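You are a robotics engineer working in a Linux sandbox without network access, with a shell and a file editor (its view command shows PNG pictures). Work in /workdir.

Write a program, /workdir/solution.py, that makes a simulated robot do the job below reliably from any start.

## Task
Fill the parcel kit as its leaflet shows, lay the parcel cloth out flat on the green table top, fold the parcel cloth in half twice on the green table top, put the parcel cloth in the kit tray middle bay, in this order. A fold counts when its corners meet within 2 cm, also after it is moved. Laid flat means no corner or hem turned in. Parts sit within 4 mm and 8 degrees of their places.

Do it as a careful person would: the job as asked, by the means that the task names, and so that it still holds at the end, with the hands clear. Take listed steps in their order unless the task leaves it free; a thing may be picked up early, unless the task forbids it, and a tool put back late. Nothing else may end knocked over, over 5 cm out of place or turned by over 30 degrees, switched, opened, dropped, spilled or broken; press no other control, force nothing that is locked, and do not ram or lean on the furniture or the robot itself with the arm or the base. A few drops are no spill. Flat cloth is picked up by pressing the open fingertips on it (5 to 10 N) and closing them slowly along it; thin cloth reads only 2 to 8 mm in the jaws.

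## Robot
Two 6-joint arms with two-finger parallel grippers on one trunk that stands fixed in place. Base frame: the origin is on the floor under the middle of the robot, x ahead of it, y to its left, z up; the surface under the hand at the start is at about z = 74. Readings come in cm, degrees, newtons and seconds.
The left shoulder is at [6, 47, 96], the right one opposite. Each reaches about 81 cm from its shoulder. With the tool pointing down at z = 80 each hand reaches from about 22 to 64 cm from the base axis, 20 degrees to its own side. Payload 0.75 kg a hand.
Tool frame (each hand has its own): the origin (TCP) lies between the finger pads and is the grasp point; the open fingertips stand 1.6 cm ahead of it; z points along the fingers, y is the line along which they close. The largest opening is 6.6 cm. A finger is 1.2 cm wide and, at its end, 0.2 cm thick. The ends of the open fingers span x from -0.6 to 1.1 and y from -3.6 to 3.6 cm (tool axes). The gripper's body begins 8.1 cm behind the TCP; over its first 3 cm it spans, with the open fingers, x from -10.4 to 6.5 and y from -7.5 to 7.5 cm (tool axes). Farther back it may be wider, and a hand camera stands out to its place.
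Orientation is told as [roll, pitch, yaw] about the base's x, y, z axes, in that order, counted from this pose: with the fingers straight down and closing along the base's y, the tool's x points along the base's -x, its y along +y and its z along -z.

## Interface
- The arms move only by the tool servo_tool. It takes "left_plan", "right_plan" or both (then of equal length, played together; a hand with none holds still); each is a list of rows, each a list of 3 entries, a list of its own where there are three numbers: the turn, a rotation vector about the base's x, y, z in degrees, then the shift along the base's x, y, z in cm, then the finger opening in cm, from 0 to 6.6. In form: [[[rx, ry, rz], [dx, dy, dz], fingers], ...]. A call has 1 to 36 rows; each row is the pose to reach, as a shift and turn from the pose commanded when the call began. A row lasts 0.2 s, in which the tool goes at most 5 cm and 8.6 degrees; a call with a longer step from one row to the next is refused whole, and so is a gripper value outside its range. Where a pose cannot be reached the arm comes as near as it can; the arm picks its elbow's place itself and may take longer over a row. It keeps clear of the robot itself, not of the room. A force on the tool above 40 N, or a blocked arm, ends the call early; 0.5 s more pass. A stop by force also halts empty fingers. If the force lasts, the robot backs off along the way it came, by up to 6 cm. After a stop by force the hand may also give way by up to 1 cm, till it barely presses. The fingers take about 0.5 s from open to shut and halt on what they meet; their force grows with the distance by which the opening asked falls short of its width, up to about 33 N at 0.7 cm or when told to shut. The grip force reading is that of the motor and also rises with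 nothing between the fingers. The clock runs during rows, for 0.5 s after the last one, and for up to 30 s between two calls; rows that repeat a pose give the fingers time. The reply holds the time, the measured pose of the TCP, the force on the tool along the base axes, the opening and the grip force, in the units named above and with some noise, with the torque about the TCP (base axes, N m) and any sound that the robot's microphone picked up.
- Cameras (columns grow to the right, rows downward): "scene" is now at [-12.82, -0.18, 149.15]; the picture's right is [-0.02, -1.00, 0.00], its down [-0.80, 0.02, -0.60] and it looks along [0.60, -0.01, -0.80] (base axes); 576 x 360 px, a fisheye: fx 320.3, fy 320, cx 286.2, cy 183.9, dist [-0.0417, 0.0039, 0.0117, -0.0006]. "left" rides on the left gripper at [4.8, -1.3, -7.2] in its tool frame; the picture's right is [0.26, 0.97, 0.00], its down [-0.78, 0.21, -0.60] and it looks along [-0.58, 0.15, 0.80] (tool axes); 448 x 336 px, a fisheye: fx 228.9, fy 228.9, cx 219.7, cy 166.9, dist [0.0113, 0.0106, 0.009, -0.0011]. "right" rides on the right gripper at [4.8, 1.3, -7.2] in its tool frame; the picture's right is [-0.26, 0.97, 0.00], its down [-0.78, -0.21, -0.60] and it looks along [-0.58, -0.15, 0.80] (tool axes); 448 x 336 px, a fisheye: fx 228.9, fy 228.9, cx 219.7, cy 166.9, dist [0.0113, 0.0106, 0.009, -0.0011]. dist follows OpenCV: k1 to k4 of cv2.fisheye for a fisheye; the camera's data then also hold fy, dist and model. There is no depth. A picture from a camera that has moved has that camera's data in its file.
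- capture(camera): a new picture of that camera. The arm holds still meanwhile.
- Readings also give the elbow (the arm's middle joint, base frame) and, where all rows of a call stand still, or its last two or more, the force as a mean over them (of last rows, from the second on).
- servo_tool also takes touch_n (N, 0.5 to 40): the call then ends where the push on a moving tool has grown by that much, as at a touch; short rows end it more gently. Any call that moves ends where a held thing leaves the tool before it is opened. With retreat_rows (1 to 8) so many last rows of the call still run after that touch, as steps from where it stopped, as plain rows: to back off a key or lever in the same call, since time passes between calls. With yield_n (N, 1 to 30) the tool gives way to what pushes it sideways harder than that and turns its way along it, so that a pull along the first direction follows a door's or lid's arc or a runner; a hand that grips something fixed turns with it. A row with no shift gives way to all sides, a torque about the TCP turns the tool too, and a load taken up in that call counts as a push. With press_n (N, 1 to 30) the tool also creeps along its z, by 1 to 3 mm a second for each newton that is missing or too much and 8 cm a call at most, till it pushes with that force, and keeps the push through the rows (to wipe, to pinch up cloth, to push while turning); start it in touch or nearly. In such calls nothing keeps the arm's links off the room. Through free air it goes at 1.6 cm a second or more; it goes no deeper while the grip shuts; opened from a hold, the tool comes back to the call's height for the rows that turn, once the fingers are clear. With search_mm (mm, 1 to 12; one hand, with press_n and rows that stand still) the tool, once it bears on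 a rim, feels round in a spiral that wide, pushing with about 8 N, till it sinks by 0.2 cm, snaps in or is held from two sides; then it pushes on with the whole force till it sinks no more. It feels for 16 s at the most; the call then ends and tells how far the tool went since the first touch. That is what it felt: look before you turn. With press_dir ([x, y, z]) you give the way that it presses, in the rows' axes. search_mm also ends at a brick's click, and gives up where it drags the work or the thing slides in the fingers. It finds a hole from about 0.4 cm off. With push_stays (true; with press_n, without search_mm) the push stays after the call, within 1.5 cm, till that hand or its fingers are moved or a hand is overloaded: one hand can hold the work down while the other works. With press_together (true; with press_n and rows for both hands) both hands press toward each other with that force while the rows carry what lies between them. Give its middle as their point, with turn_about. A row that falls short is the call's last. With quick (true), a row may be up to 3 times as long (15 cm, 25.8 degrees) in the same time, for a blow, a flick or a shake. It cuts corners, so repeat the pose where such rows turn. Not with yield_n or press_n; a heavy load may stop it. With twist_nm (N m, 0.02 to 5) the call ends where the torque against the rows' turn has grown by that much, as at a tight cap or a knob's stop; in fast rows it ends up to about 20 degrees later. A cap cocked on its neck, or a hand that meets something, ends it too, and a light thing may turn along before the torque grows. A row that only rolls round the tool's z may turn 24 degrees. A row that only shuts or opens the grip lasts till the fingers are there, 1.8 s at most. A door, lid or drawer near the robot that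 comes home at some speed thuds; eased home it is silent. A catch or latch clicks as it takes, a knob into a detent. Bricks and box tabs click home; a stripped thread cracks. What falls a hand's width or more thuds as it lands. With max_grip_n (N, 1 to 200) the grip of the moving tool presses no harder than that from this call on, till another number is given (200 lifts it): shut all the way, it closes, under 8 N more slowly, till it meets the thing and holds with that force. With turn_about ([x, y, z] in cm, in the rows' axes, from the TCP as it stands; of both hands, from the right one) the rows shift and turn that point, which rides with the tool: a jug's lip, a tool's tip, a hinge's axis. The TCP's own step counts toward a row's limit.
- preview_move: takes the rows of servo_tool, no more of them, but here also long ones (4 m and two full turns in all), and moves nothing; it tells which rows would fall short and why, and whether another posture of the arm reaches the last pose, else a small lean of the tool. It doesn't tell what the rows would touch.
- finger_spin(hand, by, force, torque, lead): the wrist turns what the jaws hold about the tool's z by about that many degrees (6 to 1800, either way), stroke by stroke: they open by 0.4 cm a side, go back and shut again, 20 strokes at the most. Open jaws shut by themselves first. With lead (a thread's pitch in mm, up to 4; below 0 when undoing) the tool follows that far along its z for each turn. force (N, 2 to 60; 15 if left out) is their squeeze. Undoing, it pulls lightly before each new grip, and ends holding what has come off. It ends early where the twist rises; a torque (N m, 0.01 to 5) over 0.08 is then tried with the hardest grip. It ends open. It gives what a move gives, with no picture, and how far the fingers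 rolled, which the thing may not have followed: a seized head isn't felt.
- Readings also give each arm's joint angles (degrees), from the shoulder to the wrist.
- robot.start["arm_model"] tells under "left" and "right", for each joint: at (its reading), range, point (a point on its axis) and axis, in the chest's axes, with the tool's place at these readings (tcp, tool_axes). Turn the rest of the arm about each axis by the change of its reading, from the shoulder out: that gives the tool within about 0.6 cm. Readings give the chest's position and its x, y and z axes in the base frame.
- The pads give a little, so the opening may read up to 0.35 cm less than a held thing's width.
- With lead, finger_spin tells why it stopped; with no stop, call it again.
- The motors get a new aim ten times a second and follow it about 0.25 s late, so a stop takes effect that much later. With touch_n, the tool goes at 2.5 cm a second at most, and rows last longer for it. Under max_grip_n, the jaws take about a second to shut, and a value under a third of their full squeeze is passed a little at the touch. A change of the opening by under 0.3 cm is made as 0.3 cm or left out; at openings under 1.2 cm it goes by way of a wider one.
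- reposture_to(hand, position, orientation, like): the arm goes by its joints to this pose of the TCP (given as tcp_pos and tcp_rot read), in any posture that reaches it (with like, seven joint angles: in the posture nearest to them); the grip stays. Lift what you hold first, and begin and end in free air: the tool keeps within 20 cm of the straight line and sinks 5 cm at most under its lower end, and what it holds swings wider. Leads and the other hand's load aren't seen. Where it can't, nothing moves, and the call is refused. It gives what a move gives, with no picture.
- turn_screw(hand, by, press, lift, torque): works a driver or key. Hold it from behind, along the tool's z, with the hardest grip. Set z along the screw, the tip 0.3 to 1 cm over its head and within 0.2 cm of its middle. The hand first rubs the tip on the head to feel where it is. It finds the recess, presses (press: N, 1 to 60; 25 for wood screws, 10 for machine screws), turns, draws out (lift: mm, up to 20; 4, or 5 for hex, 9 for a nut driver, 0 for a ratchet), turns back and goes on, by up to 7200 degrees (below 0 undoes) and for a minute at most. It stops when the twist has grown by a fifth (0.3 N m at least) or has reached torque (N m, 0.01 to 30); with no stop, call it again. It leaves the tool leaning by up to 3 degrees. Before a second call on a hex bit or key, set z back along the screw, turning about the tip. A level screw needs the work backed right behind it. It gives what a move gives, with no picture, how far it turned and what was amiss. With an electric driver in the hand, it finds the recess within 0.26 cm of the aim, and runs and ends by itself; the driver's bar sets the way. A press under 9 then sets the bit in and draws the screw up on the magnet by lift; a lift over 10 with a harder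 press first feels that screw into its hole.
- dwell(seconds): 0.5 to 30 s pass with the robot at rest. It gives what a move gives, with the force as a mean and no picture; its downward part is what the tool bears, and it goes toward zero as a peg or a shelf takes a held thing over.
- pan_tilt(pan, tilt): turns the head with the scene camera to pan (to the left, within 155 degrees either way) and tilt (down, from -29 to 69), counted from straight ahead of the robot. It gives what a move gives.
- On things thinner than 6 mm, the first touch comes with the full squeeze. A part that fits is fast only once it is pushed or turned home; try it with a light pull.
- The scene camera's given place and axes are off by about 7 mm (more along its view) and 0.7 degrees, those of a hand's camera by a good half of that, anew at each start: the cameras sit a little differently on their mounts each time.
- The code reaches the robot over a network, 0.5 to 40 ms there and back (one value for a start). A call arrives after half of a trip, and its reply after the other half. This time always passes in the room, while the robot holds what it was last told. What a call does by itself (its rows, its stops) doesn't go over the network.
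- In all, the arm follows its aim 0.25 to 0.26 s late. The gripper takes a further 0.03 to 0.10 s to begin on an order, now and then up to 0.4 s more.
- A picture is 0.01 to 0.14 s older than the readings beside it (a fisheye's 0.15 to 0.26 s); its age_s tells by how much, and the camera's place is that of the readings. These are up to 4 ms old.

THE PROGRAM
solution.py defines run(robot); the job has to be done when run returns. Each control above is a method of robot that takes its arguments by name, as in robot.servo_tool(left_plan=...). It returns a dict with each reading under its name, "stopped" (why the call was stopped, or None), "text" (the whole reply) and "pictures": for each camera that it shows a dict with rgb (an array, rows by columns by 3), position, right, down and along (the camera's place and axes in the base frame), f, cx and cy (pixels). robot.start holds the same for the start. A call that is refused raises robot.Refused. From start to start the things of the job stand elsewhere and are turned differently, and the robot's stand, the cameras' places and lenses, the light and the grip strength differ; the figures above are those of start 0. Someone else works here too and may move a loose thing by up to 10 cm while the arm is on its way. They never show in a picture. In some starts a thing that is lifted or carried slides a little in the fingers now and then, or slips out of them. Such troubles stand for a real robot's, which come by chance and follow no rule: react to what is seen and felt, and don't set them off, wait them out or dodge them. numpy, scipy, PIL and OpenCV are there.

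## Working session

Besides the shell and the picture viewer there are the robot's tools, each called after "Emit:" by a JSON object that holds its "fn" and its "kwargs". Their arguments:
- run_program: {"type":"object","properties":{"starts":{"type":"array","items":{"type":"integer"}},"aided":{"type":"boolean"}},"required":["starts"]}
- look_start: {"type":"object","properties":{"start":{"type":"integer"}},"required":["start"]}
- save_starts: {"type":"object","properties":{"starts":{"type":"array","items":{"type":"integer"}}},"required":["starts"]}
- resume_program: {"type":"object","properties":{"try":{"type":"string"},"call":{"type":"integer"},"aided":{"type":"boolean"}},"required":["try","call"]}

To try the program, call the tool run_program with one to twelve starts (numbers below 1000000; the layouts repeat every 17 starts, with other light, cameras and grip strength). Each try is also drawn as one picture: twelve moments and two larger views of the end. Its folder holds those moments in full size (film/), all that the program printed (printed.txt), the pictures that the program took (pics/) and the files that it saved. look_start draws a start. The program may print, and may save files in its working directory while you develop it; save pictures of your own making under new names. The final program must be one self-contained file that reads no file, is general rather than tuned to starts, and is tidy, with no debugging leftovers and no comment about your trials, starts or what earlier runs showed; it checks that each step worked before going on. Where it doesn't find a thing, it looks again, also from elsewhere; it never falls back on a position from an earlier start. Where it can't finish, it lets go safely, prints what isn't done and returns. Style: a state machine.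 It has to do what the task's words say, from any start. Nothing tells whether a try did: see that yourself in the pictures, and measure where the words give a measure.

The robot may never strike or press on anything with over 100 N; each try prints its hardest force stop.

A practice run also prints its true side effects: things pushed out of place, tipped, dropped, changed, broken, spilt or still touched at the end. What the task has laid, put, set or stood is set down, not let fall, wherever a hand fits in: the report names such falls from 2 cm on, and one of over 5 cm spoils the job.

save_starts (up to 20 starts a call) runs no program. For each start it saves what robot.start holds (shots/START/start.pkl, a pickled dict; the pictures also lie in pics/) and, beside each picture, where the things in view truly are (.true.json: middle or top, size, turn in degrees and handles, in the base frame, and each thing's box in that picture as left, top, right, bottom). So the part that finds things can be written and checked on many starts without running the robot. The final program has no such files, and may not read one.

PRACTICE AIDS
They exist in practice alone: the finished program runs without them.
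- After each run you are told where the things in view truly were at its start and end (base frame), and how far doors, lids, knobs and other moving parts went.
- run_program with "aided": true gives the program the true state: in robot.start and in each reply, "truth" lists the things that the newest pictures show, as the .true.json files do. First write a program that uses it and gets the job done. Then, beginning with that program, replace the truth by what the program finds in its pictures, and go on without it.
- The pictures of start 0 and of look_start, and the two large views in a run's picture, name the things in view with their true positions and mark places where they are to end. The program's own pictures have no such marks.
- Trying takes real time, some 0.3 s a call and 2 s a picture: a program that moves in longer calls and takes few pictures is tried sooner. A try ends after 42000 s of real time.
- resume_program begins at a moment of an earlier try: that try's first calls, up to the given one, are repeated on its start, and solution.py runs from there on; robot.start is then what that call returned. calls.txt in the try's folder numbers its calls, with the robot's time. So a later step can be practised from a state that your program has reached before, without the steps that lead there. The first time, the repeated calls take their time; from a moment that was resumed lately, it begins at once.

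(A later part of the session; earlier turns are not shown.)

```bash
cd /workdir && ls && wc -l src/*.py && cat src/g_cloth.py
```

```text
dev
pics
runs
shots
solution.py
src
src_014
src_015
src_016
src_016b
src_017
src_020
src_021
src_022
src_023
src_025
src_026
src_027
start0
   327 src/a_base.py
   571 src/b_vision.py
    58 src/c_calib.py
   316 src/d_rig.py
   283 src/e_find.py
   160 src/e_outline.py
   575 src/f_kit.py
   377 src/g_cloth.py
   630 src/h_cloth.py
   173 src/z_job.py
  3470 total
# ---------------------------------------------------------------- handling cloth

PLY = 0.1
LEANS = np.array([np.zeros(3)] + [angle * axis for angle in (12, 24, 36, 48) for axis in ring(12)])
LEANED = np.array([rot(lean) for lean in LEANS])


def trailing(end, away, length, drag, slack=0.0):
    """Stops that lay hanging cloth down so that it trails from just short of end in the direction away.

    It hangs taut all the way, so its tail is dragged a little; any slack is piled up halfway along.
    """
    laid, dragged, piled = np.array([[-0.12, 0.04, 0.16, 0.33, 0.55, 0.78, 0.92], [0, 0.25, 0.6, 0.7, 0.8, 0.9, 0.97],
                                     [1, 1, 1, 1, 0, 0, 0]])[..., None]
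    length -= slack
    return (end + (length * (1 - laid.clip(0)) ** 1.7 + drag * (1 - dragged)) * away
            + (length * (1 - laid) + slack * piled + 0.7) * Z)


def grazing(tips, length, run):
    """Stops that sweep hanging cloth ahead over the table, from so far before the place for its tips, and then lay it down."""
    ahead = np.r_[-run, 2.5 - run, np.array([0.11, 0.47, 0.77, 0.93, 1]) * (length + 0.5)]
    heights = np.r_[length + 5.2, length + 2.8, np.array([0.84, 0.6, 0.3, 0.1, 0]) * length + 0.7]
    return tips + ahead[:, None] * X + heights[:, None] * Z


def upright_yaw(T):
    return heading(swing(T[:3, 2], -Z) @ T[:3, 1]) - 90


def contact(T):
    """The point of the shut fingertips that bears on the table at this pose, in the tool's axes."""
    return PAD - 0.85 * np.clip(T[..., 2, :1] / 0.2, -1, 1) * X


class Grab:
    """A pinch: the open fingertips stand about a point, and close along a heading, give or take the slack.

    The cloth is then taken through the stops, with the hand's spins about the vertical; a stop is a
    place for the fingertips in the air, or another grab on the table.
    """

    def __init__(self, point, closing, opening, slack=0):
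        self.point, self.closing, self.opening, self.slack = point, closing, opening, slack
        self.draw, self.stops, self.spins = np.zeros(3), (), ()
        self.widths, self.force = (0.12, OPEN), 9

    def attitudes(self, yaw):
        """The orientations of the tool that serve at this yaw, and their costs."""
        pitches = np.arange(-48, 49, 4)
        return tool(yaw, pitches), (pitches / 28) ** 2

    def shutting(self, T, share):
        """The tool's pose when the fingers have shut by this share, if it stood at T with them open."""
        return T

    def opening_out(self, T, share):
        """The tool's pose when the fingers have opened by this share, if it stood at T with them shut."""
        return shifted(T, -0.9 * share * self.draw)

    def vary(self, width):
        """Changes the grab after it has ended at a wrong width; tells how far that moves the shut fingers."""
        self.opening = min(self.opening + 0.4, OPEN)
        return np.zeros(3)

    @classmethod
    def skid(cls, points, closings, opening, slack=0):
        """A grab that is not shut, but slides on the table through these points."""
        grab, *stops = (cls(point, closing, opening, slack=slack) for point, closing in zip(points, closings))
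        grab.stops, grab.spins = stops, np.array(closings[1:]) - closings[0]
        return grab


class Touch(Grab):
    """Fingertips that only bear on a point, so that the hand may lean any way."""

    def attitudes(self, yaw):
        return LEANED @ tool(yaw), (norm(LEANS) / 30) ** 2


class Ear:
    """A corner whose edges run along and across."""

    def __init__(self, tip, along, across):
        self.tip, self.axes = tip, np.array([along, across])


class Shove(Grab):
    """A pinch at an edge: the outer finger sets out so far inside an ear's edges, and shoves it to the inner one.

    That one stands still, higher by the thickness of the cloth under it; the hand moves on by its draw.
    """

    def __init__(self, ear, margins, opening, thickness, widths=(0.12, OPEN)):
        self.along, self.across = ear.axes
        super().__init__(ear.tip + margins @ ear.axes + opening / 2 * self.along, heading(self.along), opening)
        self.draw, self.thickness, self.widths = opening / 2 * self.along, thickness, widths

    def heel(self, slope):
        return rot(np.degrees(slope) * np.cross(self.along, Z))

    def attitudes(self, yaw):
        R, costs = super().attitudes(yaw)
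        return self.heel(self.thickness / self.opening) @ R, costs

    def fingertip(self, T, opening):
        """Where the outer fingertip bears; for an opening below zero, the inner one."""
        return apply(T, contact(T) - opening / 2 * np.sign(T[:3, 1] @ self.along) * Y)

    def rocked(self, T, opening, slope, place):
        """The pose that is steeper than T by this slope, and has that fingertip at this place."""
        return pose(place, self.heel(slope)) @ shifted(T, -self.fingertip(T, opening))

    def shutting(self, T, share):
        opening = max(self.opening * (1 - share), 2 * self.thickness)
        slope = min(self.thickness * np.interp(share, (0, 0.6), (0.9, 1.35)) / opening, 0.24)
        return self.rocked(T, opening, slope - self.thickness / self.opening,
                           self.fingertip(T, self.opening) + (self.opening - opening) * self.along)

    def vary(self, width):
        wider, shift = (-0.5, -0.5 * self.along) if width > self.widths[1] else (0.3, 0.6 * self.across)
        self.opening = min(self.opening + wider, OPEN)
        self.draw = self.opening / 2 * self.along
        return shift


class Hands:
    """Pinches cloth with one hand or both, carries it and lays it down."""

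    def __init__(self, rig, cloth):
        self.rig, self.cloth = rig, cloth

    @property
    def holding(self):
        return [arm for arm in self.rig.arms if arm.grip == 0 and not arm.load and arm.width > 0.07]

    # ------------------------------------------------------------ planning

    def stances(self, arm, stop, yaw):
        """Poses and costs at a stop, for a hand that comes with about this yaw."""
        if isinstance(stop, Grab):
            _, poses, costs = zip(*self.footings(arm, stop, yaw + wrap(stop.closing + 90 - yaw, 180)))
            return np.concatenate(poses), np.concatenate(costs)
        R = LEANED @ tool(yaw)
        poses = pose(stop - R @ PAD, R)
        return poses, (norm(LEANS) / 30) ** 2 + self.rig.effort(arm, poses, poses, 1.5, [self.cloth])

    def footings(self, arm, grab, yaw):
        """For each yaw about this one: that yaw, and poses and costs for the shut fingers."""
        for off in range(-grab.slack, grab.slack + 1, 15):
            R, costs = grab.attitudes(yaw + off)
            poses = pose(grab.point, R) @ pose(-contact(R))
            poses[:, 2, 3] += grab.point[2] - lowest_tip(poses, grab.opening)
            efforts = self.rig.effort(arm, poses, shifted(poses, 5 * Z), grab.opening, [self.cloth])
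            if grab.draw.any():
                poses = shifted(poses, grab.draw)
                efforts = np.maximum(efforts, self.rig.effort(arm, poses, poses, 1.5, [self.cloth]))
            yield yaw + off, poses, costs + (off / 25) ** 2 + efforts

    def pinches(self, arm, grab):
        return [entry for flip in (-90, 90) for entry in self.footings(arm, grab, grab.closing + flip)
                if np.isfinite(entry[2]).any()]

    def ease(self, arm, grab):
        return min((costs.min() for _, _, costs in self.pinches(arm, grab)), default=np.inf)

    def courses(self, arm, grab):
        """For each yaw at which the hand can pinch: the poses and costs at the pinch and at each stop."""
        for yaw, poses, costs in self.pinches(arm, grab):
            course = [(poses, costs)]
            for stop, spin in zip(grab.stops, grab.spins):
                course.append(self.stances(arm, stop, yaw + spin))
                if not np.isfinite(course[-1][1]).any():
                    break
            else:
                yield course

    def together(self, choices, before):
        """The cheapest cost and poses, one of each hand's choices, that keep the hands apart."""
        ranked = []
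        for arm, (poses, costs) in choices.items():
            if before:
                jumps = np.abs(arm.ik(poses)[0] - arm.ik(before[arm])[0]).max(1)
                costs = np.where(jumps < 150, costs + norm(poses[:, :3, 2] - before[arm][:3, 2]), np.inf)
            best = np.argsort(costs)[:min(28, np.isfinite(costs).sum())]
            centres, radii = arm.balls(poses[best], 2.5)
            ranked.append([(costs[k], poses[k], (own, radii)) for k, own in zip(best, centres)])
        for entries in sorted(itertools.product(*ranked), key=lambda entries: sum(e[0] for e in entries)):
            if len(entries) == 1 or apart(entries[0][2], entries[1][2]) > 2.0:
                return sum(e[0] for e in entries), {arm: e[1] for arm, e in zip(choices, entries)}
        return np.inf, None

    def plan(self, grabs):
        """The cost, and the hands' poses at the pinch and at each stop."""
        def least(courses):
            return sum(costs.min() * (0.2 if k else 1) for course in courses for k, (_, costs) in enumerate(course))

        best = (np.inf, None)
        options = itertools.product(*(list(self.courses(arm, grab)) for arm, grab in grabs.items()))
        for courses in sorted(options, key=least)[:25]:
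            total, plan = 0, []
            for choices in zip(*courses):
                if max(total, least(courses)) < best[0]:
                    cost, poses = self.together(dict(zip(grabs, choices)), plan and plan[-1])
                    total += cost * (0.2 if plan else 1)
                    plan.append(poses)
            if len(plan) == len(courses[0]) and total < best[0]:
                best = (total, plan)
        return best

    def onward(self, stops):
        """The poses that take the hands on through these stops; None if there are none."""
        plan = [{arm: arm.tcp for arm in stops}]
        for own in zip(*stops.values()):
            choices = {arm: self.stances(arm, stop, upright_yaw(arm.tcp)) for arm, stop in zip(stops, own)}
            plan.append(self.together(choices, plan[-1])[1])
            if not plan[-1]:
                return None
        return plan[1:]

    # ------------------------------------------------------------ moving

    def staging(self, arm, T, away):
        """A pose in free air, farther from the other hand, from which the tool glides to T."""
        poses = np.array([shifted(T, 1.5 * away + back * unit(arm.shoulder - pos(T)) + up * Z)
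                          for back, up in ((5, 3), (5, 8), (2.5, 8), (0, 8))] + [T])
        ways = np.array([shifted(T, share * (pos(poses) - pos(T))) for share in (1, 0.7, 0.4)])
        gaps = self.rig.clearance(arm, ways.reshape(-1, 4, 4), alone=True).reshape(3, -1) + [[0], [0.5], [1]]
        return poses[np.where(arm.ik(poses)[1] > 0, np.minimum(gaps.min(0), 2.0), -np.inf).argmax()]

    def hover(self, poses, openings):
        """Brings the hands over these poses, and parks a hand that has none."""
        for arm, opening in openings.items():
            arm.grip = opening
        above = {arm: shifted(T, 5 * Z) for arm, T in poses.items()}
        goals = {arm: arm.park for arm in self.rig.arms if norm(pos(arm.tcp) - pos(arm.park)) > 3} | above
        crowded = len(above) == 2 and apart(*(arm.balls(T, OPEN) for arm, T in above.items())) < 7
        if crowded:
            middle = np.mean([pos(T) for T in above.values()], 0)
            goals = {arm: self.staging(arm, T, unit(pos(T) - middle)) for arm, T in above.items()}
        self.rig.go_all(goals)
        if crowded:
            self.rig.glide({arm: [T] for arm, T in above.items()})

    def press(self, poses, force):
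        """Presses the fingertips down at these poses; gives the poses at which they bear."""
        def push(poses):
            self.rig.must({arm: np.array([arm.pressing(arm.ik(T)[0], share * force) for share in (0, 0.4, 0.8, 1)])
                           for arm, T in poses.items()}, free=False, cloth=True)

        self.rig.glide({arm: [shifted(T, 0.3 * Z)] for arm, T in poses.items()}, 0.6, free=False, cloth=True)
        push(poses)
        gaps = {arm: arm.tcp[2, 3] - T[2, 3] for arm, T in poses.items()}
        others = {arm: shifted(poses[arm], (gap - 0.07 * (gap > 0)) * Z) for arm, gap in gaps.items() if not -0.2 < gap < 0.16}
        if others:
            push(others)
        log('pressed', [(pos(a.tcp) - pos(T), a.force, a.tcp[2, 1] * 57, a.tcp[2, 0] * 57) for a, T in poses.items()])  # DBG
        return poses | others

    def stroke(self, poses, ways, openings, force):
        """Presses the fingertips down and takes them along their ways, while they slowly go to these openings."""
        poses = self.press(poses, force)
        rows = int(max(abs(openings[arm] - arm.width) for arm in poses) / 0.35) + 1
        paths = {arm: np.array([arm.pressing(arm.ik(ways[arm](T, share))[0], force)
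                                for share in np.linspace(0, 1, rows + 1)[1:]]) for arm, T in poses.items()}
        self.rig.must(paths, free=False, openings=openings, cloth=True, max_grip_n=200)
        log('stroked', [(pos(a.tcp) - pos(ways[a](T, 1)), a.force, a.width) for a, T in poses.items()])  # DBG

    def level(self, shoves, poses):
        """Feels for the table with the outer fingers and for the cloth with the inner ones; gives the poses at which both bear."""
        felt = {arm: [] for arm in poses}
        for side in (1, -1):
            openings = {arm: side * arm.width for arm in poses}
            self.press({arm: shoves[arm].rocked(T, openings[arm], 0.09 * side, shoves[arm].fingertip(T, openings[arm]))
                        for arm, T in poses.items()}, 5)
            for arm, T in poses.items():
                felt[arm].append((shoves[arm].fingertip(arm.tcp, openings[arm]) - shoves[arm].fingertip(T, openings[arm]))[2])
        log('level', [(a.name, shoves[a].thickness, 'table', felt[a][0], 'rise', shoves[a].thickness + felt[a][1] - felt[a][0]) for a in poses])  # DBG
        return {arm: shoves[arm].rocked(poses[arm], arm.width, np.clip(inner - outer, -0.25, 0.25) / arm.width,
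                                        shoves[arm].fingertip(poses[arm], arm.width) + outer * Z)
                for arm, (outer, inner) in felt.items()}

    def drag(self, plan, force):
        """Presses the fingertips on the cloth at the plan's first poses, and slides it along through the others."""
        self.press(plan[0], force)
        for before, poses in zip(plan, plan[1:]):
            self.rig.glide({arm: [shifted(T, (arm.tcp - before[arm])[2, 3] * Z)] for arm, T in poses.items()},
                           1.8, force, free=False, cloth=True)
            log('dragged', [(pos(a.tcp) - pos(T), a.force, np.degrees(np.arccos(-T[2, 2]))) for a, T in poses.items()])  # DBG
        self.lift(plan[0], 7)

    def pat(self, arm, first, last, force):
        """Pats the cloth down with the shut fingertips, in small steps from the first pose to the place of the last."""
        T, path = self.press({arm: first}, force)[arm], []
        steps = np.linspace(0, 1, 9)[:, None] * (pos(last) - pos(first))
        for before, step in zip(steps, steps[1:]):
            *air, down = arm.ik(shifted(T, np.array([before + 1.3 * Z, step + 1.6 * Z, step + 0.5 * Z, step])))[0]
            path += air + [arm.pressing(down, force)] * 2
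        self.rig.must({arm: np.array(path)}, free=False, cloth=True)
        self.lift([arm], 7)

    def lift(self, arms, height):
        """Raises the fingertips to this height, whether or not the pleats stay in them."""
        self.rig.glide({arm: [shifted(arm.tcp, (TABLE + height - lowest_tip(arm.tcp)) * Z)] for arm in arms},
                       0.9, free=False, cloth=True)

    def take(self, grabs, poses):
        """Pinches until each hand holds cloth as thick as its grab is to catch."""
        for attempt in range(4):
            starts = {arm: shifted(T, -grabs[arm].draw) for arm, T in poses.items()}
            self.rig.glide({arm: [shifted(T, Z)] for arm, T in starts.items()})
            if all(isinstance(grab, Shove) for grab in grabs.values()):
                starts = self.level(grabs, starts)
            self.stroke(starts, {arm: grabs[arm].shutting for arm in poses}, dict.fromkeys(poses, 0),
                        attempt + max(grabs[arm].force for arm in poses))
            self.lift(poses, 2.0)
            log('lifted', attempt, [(a.name, grabs[a].opening, a.width) for a in poses]); dbg.shots(self, 'pinched')  # DBG
            poses = {arm: T for arm, T in poses.items() if arm.width < 0.07
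                     or attempt < 2 and not grabs[arm].widths[0] <= arm.width <= grabs[arm].widths[1]}
            if not poses:
                return
            widths = {arm: arm.width for arm in poses}
            if any(grabs[arm].draw.any() for arm in poses):
                self.undo(grabs, poses)
            poses = {arm: shifted(T, grabs[arm].vary(widths[arm])) for arm, T in poses.items()}
            self.rig.fingers({arm: grabs[arm].opening for arm in poses})
        raise Retry("a pinch caught no cloth")

    def carry(self, plan, step=2.0, free=False):
        if not plan:
            raise Retry("the hands cannot carry the cloth that way")
        self.rig.glide({arm: [poses[arm] for poses in plan] for arm in plan[0]}, step, free=free, cloth=True)
        if len(self.holding) < len(plan[0]):
            raise Retry("the cloth has left the fingers")

    def stretch(self, poses):
        """Draws the hands apart along y until the cloth holds them back; tells how far apart they are then."""
        (left, right), lags = self.rig.arms, []
        for _ in range(22):
            poses = {left: shifted(poses[left], 0.8 * Y), right: shifted(poses[right], -0.8 * Y)}
            self.carry([poses], 1.0)
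            span = norm(apply(left.tcp, PAD) - apply(right.tcp, PAD))
            lags.append((poses[left] - poses[right] - left.tcp + right.tcp)[1, 3])
            if lags[-1] > min(lags) + 0.8 or span > 41:
                break
        log('stretch', span, lags)  # DBG
        return span

    def undo(self, grabs, poses):
        """Opens the fingers while they press, which smooths the cloth between them."""
        self.stroke(poses, {arm: grabs[arm].opening_out for arm in poses}, {arm: grabs[arm].opening for arm in poses}, 6)
        self.lift(poses, 1.8)

    def lay(self, grabs, plan):
        """Carries the cloth along the plan, undoes the pinches at its end, and draws the hands back."""
        self.carry(plan and plan[:-1] + [{arm: shifted(T, up * Z) for arm, T in plan[-1].items()} for up in (2.4, 0.9)], 1.7)
        dbg.shots(self, 'landing')  # DBG
        self.undo(grabs, plan[-1])
        self.rig.glide({arm: [shifted(arm.tcp, 7 * Z)] for arm in grabs})

    def loosen(self, arms, opening, move, way_out):
        """Opens the fingers a little while the hands make a small move, and draws them out of the cloth."""
        self.rig.glide({arm: [shifted(arm.tcp, move)] for arm in arms}, norm(move) / 4, free=False, cloth=True,
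                       openings=dict.fromkeys(arms, opening))
        self.rig.glide({arm: [shifted(arm.tcp, way_out + onward) for onward in (0, 6 * Z + 2 * unit(arm.shoulder - pos(arm.tcp)))]
                        for arm in arms}, 1.2, free=False, cloth=True)

    def wipe(self, arm, shove, T):
        """Smooths an ear outward: the inner finger pins the cloth while the other sweeps over it."""
        self.rig.glide({arm: [shifted(T, 3.5 * Z)]}, 1.5, openings={arm: 0.9})
        self.stroke({arm: T}, {arm: shove.opening_out}, {arm: OPEN}, 5)
        self.lift([arm], 8)

    def release(self, arms):
        self.rig.fingers({arm: 4.0 for arm in arms}, step=1.5)
        self.rig.glide({arm: [shifted(arm.tcp, 2 * Z), shifted(arm.tcp, 9 * Z)] for arm in arms}, 1.8)
```

```bash
cd /workdir && cat src/z_job.py && cat dev/e14.py && grep -n "trace" src/f_kit.py src/e_find.py src/z_job.py
```

```text
# ---------------------------------------------------------------- the job

class Job:
    """The state machine. Each state gives the name of the next one."""

    PATIENCE = {"kit": 20, "cloth": 46}

    def __init__(self, robot):
        self.rig = Rig(robot)
        self.finder = Finder(self.rig)
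        self.kit = Kit(self.rig, self.finder)
        self.cloth = Cloth(self.rig, self.finder)
        self.calibrated = False
        self.views = []

    @property
    def carrier(self):
        return next((arm for arm in self.rig.arms[::-1] if arm.load), None)

    @property
    def progress(self):
        return sum(slot.thing is not None for slot in self.kit.slots) + self.cloth.stage

    def wake(self):
        rig = self.rig
        rig.call("pan_tilt", pan=-3, tilt=52)
        rig.must({arm: arm.line(arm.tcp, pose(pos(arm.tcp) * (0, 1, 0) + (28, 0, 106), DOWN)) for arm in rig.arms})
        rig.park(*rig.arms)
        return "calibrate"

    def calibrate(self):
        self.finder.overview()
        snap('scene', self.finder.scene)  # DBG
        self.views = self.finder.calibrate()
        self.calibrated = True
        return "survey"

    def survey(self):
        self.finder.look_around(self.views)
        for t in self.finder.parts: log(t.shape.name, t.T, dbg.truth(t) if t.T is not None else '')  # DBG
        self.views = []
        return "take"

    def take(self):
        return self.kit.take() if self.kit.slot else "inspect"

    def pass_on(self):
        self.kit.pass_block()
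        return "seat"

    def set_down(self):
        self.kit.set_down(self.carrier)
        return "take"

    def seat(self):
        self.kit.seat()
        return "take"

    def inspect(self):
        return self.cloth.inspect()

    def draw_out(self):
        return self.cloth.draw_out()

    def spread(self):
        return self.cloth.spread()

    def pull(self):
        return self.cloth.pull()

    def pat(self):
        return self.cloth.pat()

    def fetch(self):
        return self.cloth.fetch()

    def fold(self):
        return self.cloth.fold()

    def fold_over(self):
        return self.cloth.fold_over()

    def slide(self):
        return self.cloth.slide()

    def stow(self):
        return self.cloth.stow()

    def square(self):
        return self.cloth.square()

    def check(self):
        return self.cloth.check()

    def regain(self):
        """Lays down whatever of the cloth the hands still hold."""
        self.cloth.put_down()
        return "inspect"

    def recover(self):
        """Frees the hands, looks at everything anew, and goes back to the step that is due."""
        rig, finder, kit = self.rig, self.finder, self.kit
        for arm in rig.arms[::-1]:
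            if arm.load and not holds(arm, arm.load.shape):
                if rig.other(arm).load is None:
                    arm.load.T = arm.tcp @ arm.held
                    finder.lose(arm.load)
                arm.load = None
        if rig.left.load and rig.right.load:
            kit.let_go(rig.left, OPEN, 8)
        for arm in rig.arms:
            if not arm.load and arm.grip < 1:
                rig.fingers({arm: OPEN})
            rig.rise(arm)
        if not self.calibrated:
            rig.park(*rig.arms)
            return "calibrate"
        if not self.carrier:
            kit.check_slot()
        rig.park(*rig.arms)
        tray = finder.tray.T
        finder.refresh(finder.overview())
        snap('recover', finder.scene)  # DBG
        if not self.carrier:
            finder.look_around([finder.scene], (False, True))
            return "take"
        arm, thing = self.carrier, self.carrier.load
        moved = norm(pos(finder.tray.T) - pos(tray)) > 1
        crowded = kit.staging(arm, thing, arm.held, kit.free_spots(thing))[1] is None
        if thing.standing and thing.shape is kit.slot.shape and (moved or crowded):
            return "seat" if arm is rig.right else "pass on" if isinstance(thing.shape, Block) else "set down"
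        return "set down"

    def give_up(self):
        """Puts down what the hands hold, and tells what is left to do."""
        left = [f"the {slot.shape.name} is not in its place" for slot in self.kit.slots if not slot.thing]
        print("Not done:", "; ".join(left + list(Cloth.DUTIES[self.cloth.stage:])))
        for arm in self.rig.arms[::-1]:
            if arm.load:
                self.kit.abandon(arm)
        if not self.kit.slot:
            self.cloth.put_down()
        return "finish"

    def finish(self):
        for arm in self.rig.arms:
            self.rig.rise(arm)
        self.rig.park(*self.rig.arms)
        return "done"

    STATES = {"wake": wake, "calibrate": calibrate, "survey": survey, "take": take, "pass on": pass_on,
              "set down": set_down, "seat": seat, "recover": recover, "inspect": inspect, "draw out": draw_out,
              "pull": pull, "pat": pat, "spread": spread, "fetch": fetch, "fold": fold, "fold over": fold_over,
              "slide": slide, "stow": stow, "square": square, "check": check, "regain": regain, "give up": give_up, "finish": finish}

    def run(self, state="wake"):
        best, idle = self.progress, 0
        while state != "done":
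            dbg.mark(self, state, globals())  # DBG
            try:
                state = self.STATES[state](self)
            except Retry as problem:
                print(f"{state}: {problem}")
                log('RETRY', problem)  # DBG
                state = {"give up": "finish", "finish": "done"}.get(state, "recover" if self.kit.slot else "regain")
            best, idle = max(best, self.progress), 0 if self.progress > best else idle + 1
            if idle >= self.PATIENCE["kit" if self.kit.slot else "cloth"] and state not in ("give up", "finish", "done"):
                state = "give up"


def run(robot):
    if (again := dbg.resumed(robot, globals())): return again[0].run(again[1])  # DBG
    Job(robot).run()
# ---- dev: full aided run with variants
import os, time, traceback, json
def bias(job):
    A, B = [], []
    for t in job.finder.parts:
        c = [np.array(u['centre']) for u in dbg.STATE.get('truth') or [] if u['name'] == t.shape.name]
        if t.T is not None and c:
            c = min(c, key=lambda p: norm(p - t.middle))
            if norm(c - t.middle) < 2.5: A.append(c[:2]); B.append(t.middle[:2])
    if len(A) > 3:
        A, B = np.array(A), np.array(B); a, b = A - A.mean(0), B - B.mean(0)
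        ang = np.degrees(np.arctan2((a[:, 0] * b[:, 1] - a[:, 1] * b[:, 0]).sum(), (a * b).sum()))
        R = turn(2, ang); dbg.BIAS[0] = pose(np.r_[B.mean(0), 0] - R @ np.r_[A.mean(0), 0], R); log('BIAS', len(A), ang, B.mean(0) - A.mean(0))
def ticket():
    "a number that no other start of this run has drawn"
    d = '/workdir/dev/tickets/' + os.path.basename(os.getcwd())[:3]; os.makedirs(d, exist_ok=True)
    for k in range(99):
        try: os.close(os.open(f'{d}/{k}', os.O_CREAT | os.O_EXCL)); return k
        except FileExistsError: pass

def variant(k):
    return {'wipes': k % 2}
def survey(job):
    n = job.survey(); bias(job); return n
CAP = 90
def run(robot):
    job, T0 = Job(robot), time.time()
    V = variant(ticket()); dbg.V.update({'quick': 1, 'keep': 1, 'go on': 1, 'trace': 1, 'veto': 0} | V); log('XP VARIANT', V)
    def wrap_state(name, f):
        def g(job):
            late = (time.time() - T0) / 60 - CAP
            if late > 0 and name not in ('finish', 'check', 'stow', 'square') or name == 'spread' and late > -22 or name in ('pull', 'untuck') and late > -12:
                log('TIME UP'); dbg.status('end'); return 'done'
            try:
                n = f(job); log('did', name, 'min', (time.time() - T0) / 60)
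                return n
            except Retry:
                if name == 'check': log('XP failed', traceback.format_exc()[-200:]); return 'finish'
                raise
            except Exception as e:
                log('EXCEPTION', traceback.format_exc()); raise Retry('EXCEPTION ' + repr(e)[:80])
        return g
    Job.STATES = {k: wrap_state(k, f) for k, f in (Job.STATES | {'survey': survey}).items()}
    Job.PATIENCE = {'kit': 14, 'cloth': 46}; job.run(); log('REAL MIN', (time.time() - T0) / 60, 'cpu', time.process_time())
src/f_kit.py:561:        last = None if thing is None else finder.trace if thing.T is None else pos(thing.T)
src/e_find.py:17:        self.traces = []
src/e_find.py:25:        self.traces, thing.T = [thing.middle[:2]] + self.traces[:1], None
src/e_find.py:226:        rig, lookouts = self.rig, self.traces + list(self.LOOKOUTS)
```

```bash
cd /workdir && sed -n 1,330p src/h_cloth.py
```

```text
# ---------------------------------------------------------------- laying out, folding and stowing the cloth

class Cloth:
    """Spreads the cloth by its corners, folds it twice, and lays it in the tray.

    It is folded from far to near, then from right to left, so its four corners end at the near left.
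    """

    SIZES = ((SHORT, LONG), (LONG, SHORT / 2), (LONG / 2, SHORT / 2))
    DUTIES = ("the cloth is not laid flat", "its first fold is not made", "its second fold is not made",
              "it is not in the middle bay")

    def __init__(self, rig, finder):
        self.rig, self.finder = rig, finder
        self.hands = Hands(rig, finder.cloth)
        self.outline = self.expected = self.tail = self.pinched = self.closed = None
        self.spans, self.remedies, self.areas = [], [], []
        self.rounds = self.diagonal = self.pats = self.folds = self.slides = self.stage = 0

    @property
    def board(self):
        """Where the leaflet begins, behind the place for the cloth."""
        return apply(self.finder.leaflet.T, [[0, -LEAFLET.WIDTH / 2, 0], [0, 8, 0]])[:, 0].min()

    @property
    def wall(self):
        """Where the tray begins, to the right of the place for the cloth."""
        return apply(self.finder.tray.T, TRAY.pieces()[0])[:, 1].max()

    @property
    def place(self):
        """Where the middle of the flat cloth is to lie."""
        front = self.finder.front
        near = np.clip(front + 0.45 * (self.board - front - SHORT), front + 0.4, max(23, front + 3))
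        return on_table((near + SHORT / 2, max(9.3, self.wall + 26)))

    # ------------------------------------------------------------ looking

    def picture(self, arm=None):
        view = self.rig.picture(arm)
        for thing in (self.finder.leaflet, self.finder.tray):
            for piece in thing.shape.pieces():
                view.hide(apply(thing.T, piece), 2)
        dbg.view(self, view)  # DBG
        return view

    def seen(self, *views):
        return Outline(views, self.finder.front, right=min(-48, self.finder.tray.T[1, 3] - 14))

    def expect(self, middle, one, other):
        """Notes a rectangle as the place where the cloth should now be."""
        shares = mesh(*[np.linspace(-0.54, 0.54, 7)] * 2)
        points = (middle + shares[np.abs(shares).max(1) > 0.5] @ (one, other))[:, :2]
        self.expected = np.maximum(points, (self.finder.front + 0.8, -np.inf))

    def look(self):
        """Looks at the cloth from both sides, and again wherever its border was hidden."""
        rig, finder = self.rig, self.finder
        points, self.expected = self.expected, None
        for arm in rig.arms:
            arm.grip = OPEN
        if points is None:
            rig.park(*rig.arms)
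            finder.overview()
            points = self.seen(self.picture()).rim[::10]
        middle, views = points.mean(0), []
        wanted = {arm: points[np.sign(arm.shoulder[1]) * (points - middle)[:, 1] > -3] for arm in rig.arms}
        for distance in (36, 30, 38):
            goals = {arm: rig.viewpoint(arm, on_table((own.min(0) + own.max(0)) / 2), distance,
                                        pitches=(-15, -30, -45, 0), points=on_table(own)) for arm, own in wanted.items()}
            goals = {arm: T for arm, T in goals.items() if T is not None}
            crowded = len(goals) == 2 and apart(*(arm.balls(T, OPEN) for arm, T in goals.items())) < 4
            for group in [{arm: T} for arm, T in goals.items()] if crowded else [goals]:
                rig.go_all(({rig.other(arm): rig.other(arm).park for arm in group} if crowded else {}) | group)
                views += [self.picture(arm) for arm in group]
            scene = self.picture()
            self.outline = self.seen(scene, *views)
            hidden = self.outline.rim[~self.outline.sure]
            if len(hidden) < 12:
                break
            hidden = hidden[norm(hidden - hidden[len(hidden) // 2]) < 15]
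            wanted = {min(rig.arms, key=lambda arm: norm(arm.shoulder[:2] - hidden.mean(0))): hidden}
        finder.cloth.shape, finder.cloth.T = Heap(self.outline.chart, self.outline.mask), np.eye(4)
        dbg.outline(self, [scene] + views)  # DBG

    def approach(self, grabs, poses):
        """Brings the hands over their pinches, makes sure that the cloth still lies as it did, and gives their views."""
        self.hands.hover({arm: shifted(T, -grabs[arm].draw) for arm, T in poses.items()},
                         {arm: grab.opening for arm, grab in grabs.items()})
        views = {arm: self.picture(arm) for arm in grabs}
        inner = on_table(self.outline.chart.xy[cv2.erode(np.uint8(self.outline.mask), np.ones((7, 7))) > 0], 0.15)
        gone = Outline.STEP ** 2 * max((view.sees(inner) & (sample(view.covered(), view.pixel(inner)) < 0.2)).sum()
                                       for view in views.values())
        log('gone', gone)  # DBG
        if gone > 15:
            raise Retry("the cloth has been moved")
        return views

    def locate(self, ear, reach, views):
        """Moves an ear's tip to where the first view that shows them has its outermost edges meet, if that is within reach."""
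        for view in views:
            try:
                now = Outline([view], self.finder.front, ear.tip)
            except Retry:
                continue
            rim = (on_table(now.rim) - ear.tip) @ ear.axes.T
            near = rim[now.sure & (norm(rim - rim[rim.sum(1).argmin()]) < 4.5)]
            if len(near) > 20 and np.ptp(near, axis=0).min() > 1.5:
                tip = np.percentile(near, 10, axis=0)
                log('locate', view.arm and view.arm.name, ear.tip[:2], tip, len(near), norm(near - tip).min(), (ear.tip + tip @ ear.axes)[:2])  # DBG
                if norm(tip) < reach and norm(near - tip).min() < 1.8:
                    ear.tip = ear.tip + tip @ ear.axes
                    return tip @ ear.axes
        log('locate: not found', ear.tip[:2])  # DBG
        return np.zeros(3)

    def inspect(self):
        """Tells the step that the cloth is ready for."""
        self.look()
        leeway = np.clip((len(self.remedies) - 4) / 8, 0, 1)
        margins = ((1.3, 1.3 + 0.7 * leeway, 1.2 + 0.4 * leeway, 0.9 + leeway), (2.4, 3.5, 2.5), (2.8, 3.5, 2.5))
        if not (self.folds or self.pats > 1 or self.outline.fault(self.SIZES[0], *margins[0][:3], 2.4)) and self.curls():
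            dbg.verdict(self, 'PAT')  # DBG
            return "pat"
        fault = self.outline.fault(self.SIZES[self.folds], *margins[self.folds])
        fault = dbg.verdict(self, fault)  # DBG
        if not fault:
            self.stage = self.folds + 1
            return ("fold", "fold over", "stow")[self.folds]
        print(f"the cloth is not {'folded well' if self.folds else 'flat'} yet: {fault}")
        self.pats = self.folds = self.slides = self.stage = 0
        self.remedies.append(self.remedy())
        return self.remedies[-1]

    def remedy(self):
        """The next step towards a flat cloth: its diagonals are pulled for as long as that gains something."""
        self.areas.append(self.outline.area / LONG / SHORT)
        if not self.remedies:
            return "draw out"
        pulls = len(list(itertools.takewhile(lambda step: step == "pull", self.remedies[::-1])))
        gaining = pulls < 4 or pulls < 7 and self.areas[-1] > max(self.areas[-4:-2], default=0) + 0.02
        log('frame', self.outline.frame(), self.areas[-1])  # DBG
        return "pull" if gaining and self.areas[-1] > 0.45 and self.outline.frame()[0] < 10 else "spread"

    # ------------------------------------------------------------ spreading

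    def draw_out(self):
        """Drags the heap's near lobes apart and towards the robot, which bares the corners that lie in them."""
        hands, points = self.hands, self.outline.chart.xy[self.outline.mask]
        for kind, near, aside in itertools.product((Grab, Touch), (max(29, self.finder.front + 9), 34), (0, -4)):
            ends = on_table((near, max(5 + aside, self.wall + 24))) + np.outer((1, -1), 17 * Y)
            grabs = {}
            for arm, outward, end in zip(self.rig.arms, (150, -127), ends):
                reach = points @ turn(2, outward)[:2, 0]
                start = on_table(points[reach > reach.max() - 3].mean(0))
                way = start + np.array([(0, 0, 0), (0.15, 0.35, 0), (0.35, 0.7, 0), (0.65, 0.92, 0), (1, 1, 0)]) * (end - start)
                grabs[arm] = kind.skid(way, heading(way - arm.shoulder) + 90, 1.8, 30)
            cost, plan = hands.plan(grabs)
            log('draw way', [g.point[:2] for g in grabs.values()], ends[:, :2].tolist(), cost)  # DBG
            if plan:
                self.approach(grabs, plan[0])
                hands.drag(plan, 7)
                self.expect(ends.mean(0) + 11 * X, 28 * X, 38 * Y)
                return "inspect"
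        return "spread"

    def taut(self, indices, scores, middle, axes, inset):
        """The ways of two fingertips that stand so far inside opposite corners, and draw them to their places."""
        outline, starts, ends = self.outline, [], []
        for k in (self.diagonal, self.diagonal + 2):
            back = inset + 1.2 * (scores[k] < 0.2)
            starts.append(outline.foothold(indices[k] + (-1) ** k * int(back / outline.STEP), inset))
            back = np.sqrt(max(norm(starts[-1][:2] - outline.rim[indices[k]]) ** 2 - inset ** 2, inset ** 2))
            ends.append(middle + (((-1, -1), (1, -1), (1, 1), (-1, 1))[k]
                                  * (np.array((LONG, SHORT)) * 0.518 - (back, inset))) @ axes)
        shares, (first, last) = np.linspace(0, 1, 4), ((a - b) / 2 for a, b in (starts, ends))
        halves = (turn(2, shares * wrap(heading(last) - heading(first))) @ unit(first)
                  * np.linspace(norm(first), norm(last), 4)[:, None])
        middles = np.linspace(np.mean(starts, 0), np.mean(ends, 0), 4)
        return sorted((middles + halves, middles - halves), key=lambda way: -way[:, 1].sum())

    def pull(self):
        """Presses the fingertips on two opposite corners, and draws the diagonal between them taut."""
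        hands, (_, indices, scores) = self.hands, self.outline.frame()
        tips = on_table(self.outline.rim[indices])
        yaw = heading((-1, 1, 1, -1) @ tips)
        axes = turn(2, yaw + np.clip(wrap(90 - yaw, 180), -40, 40)).T[:2]
        self.diagonal = {"draw out": 0, "pull": 1 - self.diagonal}.get(self.remedies[-2], norm(tips[:2] - tips[2:]).argmin())
        for inset, aside in itertools.product((1.6, 2.6, 3.6), (0, -2.5, 2.5)):
            ways = self.taut(indices, scores, self.place + aside * Y, axes, inset)
            grabs = {arm: Touch.skid(way, np.full(4, heading(way.mean(0) - arm.shoulder) + 90), 0, 15)
                     for arm, way in zip(self.rig.arms, ways)}
            cost, plan = hands.plan(grabs)
            log('pull way', self.diagonal, inset, aside, [way[[0, -1], :2].tolist() for way in ways], cost, plan and [list(plan[k].values()) for k in (0, -1)])  # DBG
            if plan:
                self.approach(grabs, plan[0])
                hands.drag(plan, 6)
                dbg.status('pulled')  # DBG
                self.tail = None
                self.expect(self.place + aside * Y, LONG * axes[0], SHORT * axes[1])
                return "inspect"
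        self.remedies.append("spread")
        return "spread"

    def curls(self):
        """The blunt corners of the nearly flat cloth: where each ends, and the direction that leads inward from it."""
        quad = self.outline.quad()
        return [(corner + chamfer * inward, inward) for corner, chamfer, inward
                in zip(quad, self.outline.chamfers(quad), bisectors(quad)) if chamfer > 0.6 + 0.2 * self.pats]

    def pat(self):
        """Pats each blunt corner down from the inside outward, which uncurls its tip."""
        hands, quad = self.hands, self.outline.quad()
        for end, inward in self.curls():
            for kind, arm in itertools.product((Grab, Touch), sorted(self.rig.arms, key=lambda arm: norm(arm.shoulder - end))):
                grab = kind.skid(end + np.outer((3.2, -0.3), inward), np.full(2, heading(inward)), 0, 30)
                cost, plan = hands.plan({arm: grab})
                log('pat way', arm.name, kind.__name__, end[:2], cost, plan and [p[arm] for p in plan])  # DBG
                if plan:
                    self.approach({arm: grab}, plan[0])
                    dbg.status('before pat')  # DBG
                    hands.pat(arm, plan[0][arm], shifted(plan[0][arm], -3.5 * inward), 5)
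                    dbg.status('patted')  # DBG
                    break
        self.pats += 1
        self.expect(quad.mean(0), quad[1] - quad[0], quad[3] - quad[0])
        return "inspect"

    def pairs(self):
        """Pairs of corners, the most promising first: those that look most like the ends of a long hem."""
        found, last = [], np.array(self.spans[-2:])
        short = 0.25 if self.spans and last[-1] < 32.5 else 1.0 if len(last) == 2 and (abs(last - 36) < 4).all() else 0.6
        for a, b in itertools.combinations(self.outline.corners()[:7], 2):
            share, angle = self.outline.between(a.point, b.point), abs(wrap(a.inward - b.inward))
            adjacent, long = expit(28 * (0.39 - share)), expit(60 * share - 0.06 * angle - 10)
            value = 0.1 + adjacent * (long + short * (1 - long))
            for corner in (a, b):
                value *= np.interp(corner.score, (0, 0.1, 0.2, 0.4, 0.55), (0.3, 0.45, 0.7, 1.1, 1.25))
                if self.tail is not None and (corner.point - self.outline.middle) @ self.tail > 4:
                    value *= 1.25
            if self.tail is not None and last[-1] >= 40:
                value *= 1 if sum(norm(self.pinched - corner.point).min() < 8 for corner in (a, b)) == 1 else 0.1
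            if 17 < norm(b.point - a.point) < LONG + 2.5:
                found.append((value, a, b))
        return sorted(found, key=lambda entry: -entry[0])

    @staticmethod
    def corner_grab(corner):
        return Grab(corner.point + 2.3 * turn(2, corner.inward)[:, 0], corner.inward + 90, 4.4,
                    slack=30 if corner.score > 0.2 else 45)

    def lift_plan(self, corners):
        """The grabs that bring two corners up side by side, and to which side the cloth will trail from them."""
        left, right = self.rig.arms
        grabs = {arm: self.corner_grab(corner) for arm, corner in corners.items()}
        line, middle = grabs[left].point - grabs[right].point, (grabs[left].point + grabs[right].point) / 2
        body = sum(c.score * turn(2, c.inward)[:, 0] for c in corners.values()) + 0.02 * (self.outline.middle - middle)
        sense, swivel = np.sign(np.cross(body, line)[2]), wrap(90 - heading(line))
        shares = np.array([0, 0.33, 0.66, 1])
        centres = middle + shares[:, None] * (on_table((36, 6)) - middle) + (7 + 25 * shares[:, None]) * Z
        for arm, side in ((left, 1), (right, -1)):
            spin = np.clip(wrap(90 - 90 * sense - 45 * side * sense - corners[arm].inward - swivel), -50, 50)
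            grabs[arm].stops = [*(centres + side * 0.46 * turn(2, shares * swivel) @ line),
                                on_table((35 - 12 * sense, 9 + 18 * side), 1)]
            grabs[arm].spins = np.r_[shares, 1] * (swivel + spin)
        return grabs, sense

    def choose(self):
        """The best pair of corners that the hands can take: grabs, plan and side; None if there is none."""
        left, right = self.rig.arms
        pairs, ease, options = self.pairs(), {}, []
        least = 0.18 if norm(self.outline.middle - on_table((36, 5))) > 13 else 0
        for value, a, b in pairs:
            for corners in ({left: a, right: b}, {left: b, right: a}):
                for key in corners.items():
                    if key not in ease:
                        ease[key] = self.hands.ease(key[0], self.corner_grab(key[1]))
                if unit(corners[left].point - corners[right].point)[1] > -0.45 and value > least * pairs[0][0]:
                    options.append((sum(ease[key] for key in corners.items()) / 6 - np.log(value), corners))
        for cost, corners in sorted(options, key=lambda entry: entry[0])[:6]:
            if np.isfinite(cost):
                grabs, sense = self.lift_plan(corners)
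                effort, plan = self.hands.plan(grabs)
                log('pair', cost, effort, sense, [(a.name, c.point[:2], c.inward, c.score) for a, c in corners.items()])  # DBG
                if plan:
                    return grabs, plan, sense
        return None

    def hang(self, tips):
        """How far the cloth hangs down between the hands."""
        view, drops = self.picture(), np.arange(45, 15, -0.5)
        points = np.linspace(*tips, 15)[:, None] - drops[:, None] * Z
        covered = (sample(view.covered(), view.pixel(points)) * view.sees(points)).mean(0) > 0.25
        log('hang', drops[covered.argmax()], covered.any())  # DBG
        return np.clip(drops[covered.argmax()] - 1 if covered.any() else SHORT - 3, 24, LONG - 3)

    def spread(self):
        """Lifts two corners, stretches the cloth between them and lays it down trailing."""
        hands = self.hands
        self.rounds += 1
        choice = self.choose()
        if not choice or self.rounds % 8 == 0:
            return "fetch"
        grabs, plan, sense = choice
        self.approach(grabs, plan[0])
        hands.take(grabs, plan[0])
        self.finder.cloth.T = None
        hands.carry(plan[1:-1], 2.5)
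        self.lay_out(hands.stretch(plan[-2]), sense)
        return "inspect"

    def lay_out(self, span, sense):
        """Lays down the cloth that hangs between the hands, trailing from them along x with this sense."""
        rig, hands, front = self.rig, self.hands, self.finder.front
        sides = dict(zip(rig.arms, (Y, -Y)))
        length = SHORT - 3 if span < 40 else 23.0
        if span <= 32.5:
            hands.carry(hands.onward({arm: [on_table((35, 4), 44) + span / 2 * side] for arm, side in sides.items()}), 2.5)
            length = self.hang([apply(arm.tcp, PAD) for arm in rig.arms])
        depth = min(length + 3, SHORT)
        least = front + (1.3 if front < 20 else 2.5)
        near = np.clip(self.board - SHORT - 4.4, least, max(23, least)) + (SHORT - depth) / 2
        drag = np.clip(self.board - 0.5 - near - depth if sense > 0 else near - 17.8, 2.0, 5)
        for smoothing, back, aside in itertools.product((True, False), (0, 1.5, 3.5), (0, -2.5, 3)):
            middle = on_table((near + depth / 2, max(9.3 if span > 32.5 else 6, self.wall + 8 + span / 2) + aside))
            end = middle - sense * (depth / 2 - 3 - back) * X
            way = trailing(end, sense * X, length, drag, length + 3 - depth)
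            way = way if smoothing else np.vstack([way, end + 0.8 * Z])
            landings = {arm: Grab(end + span / 2 * side, upright_yaw(arm.tcp) + 90, 4.6, slack=30)
                        for arm, side in sides.items() if smoothing}
```

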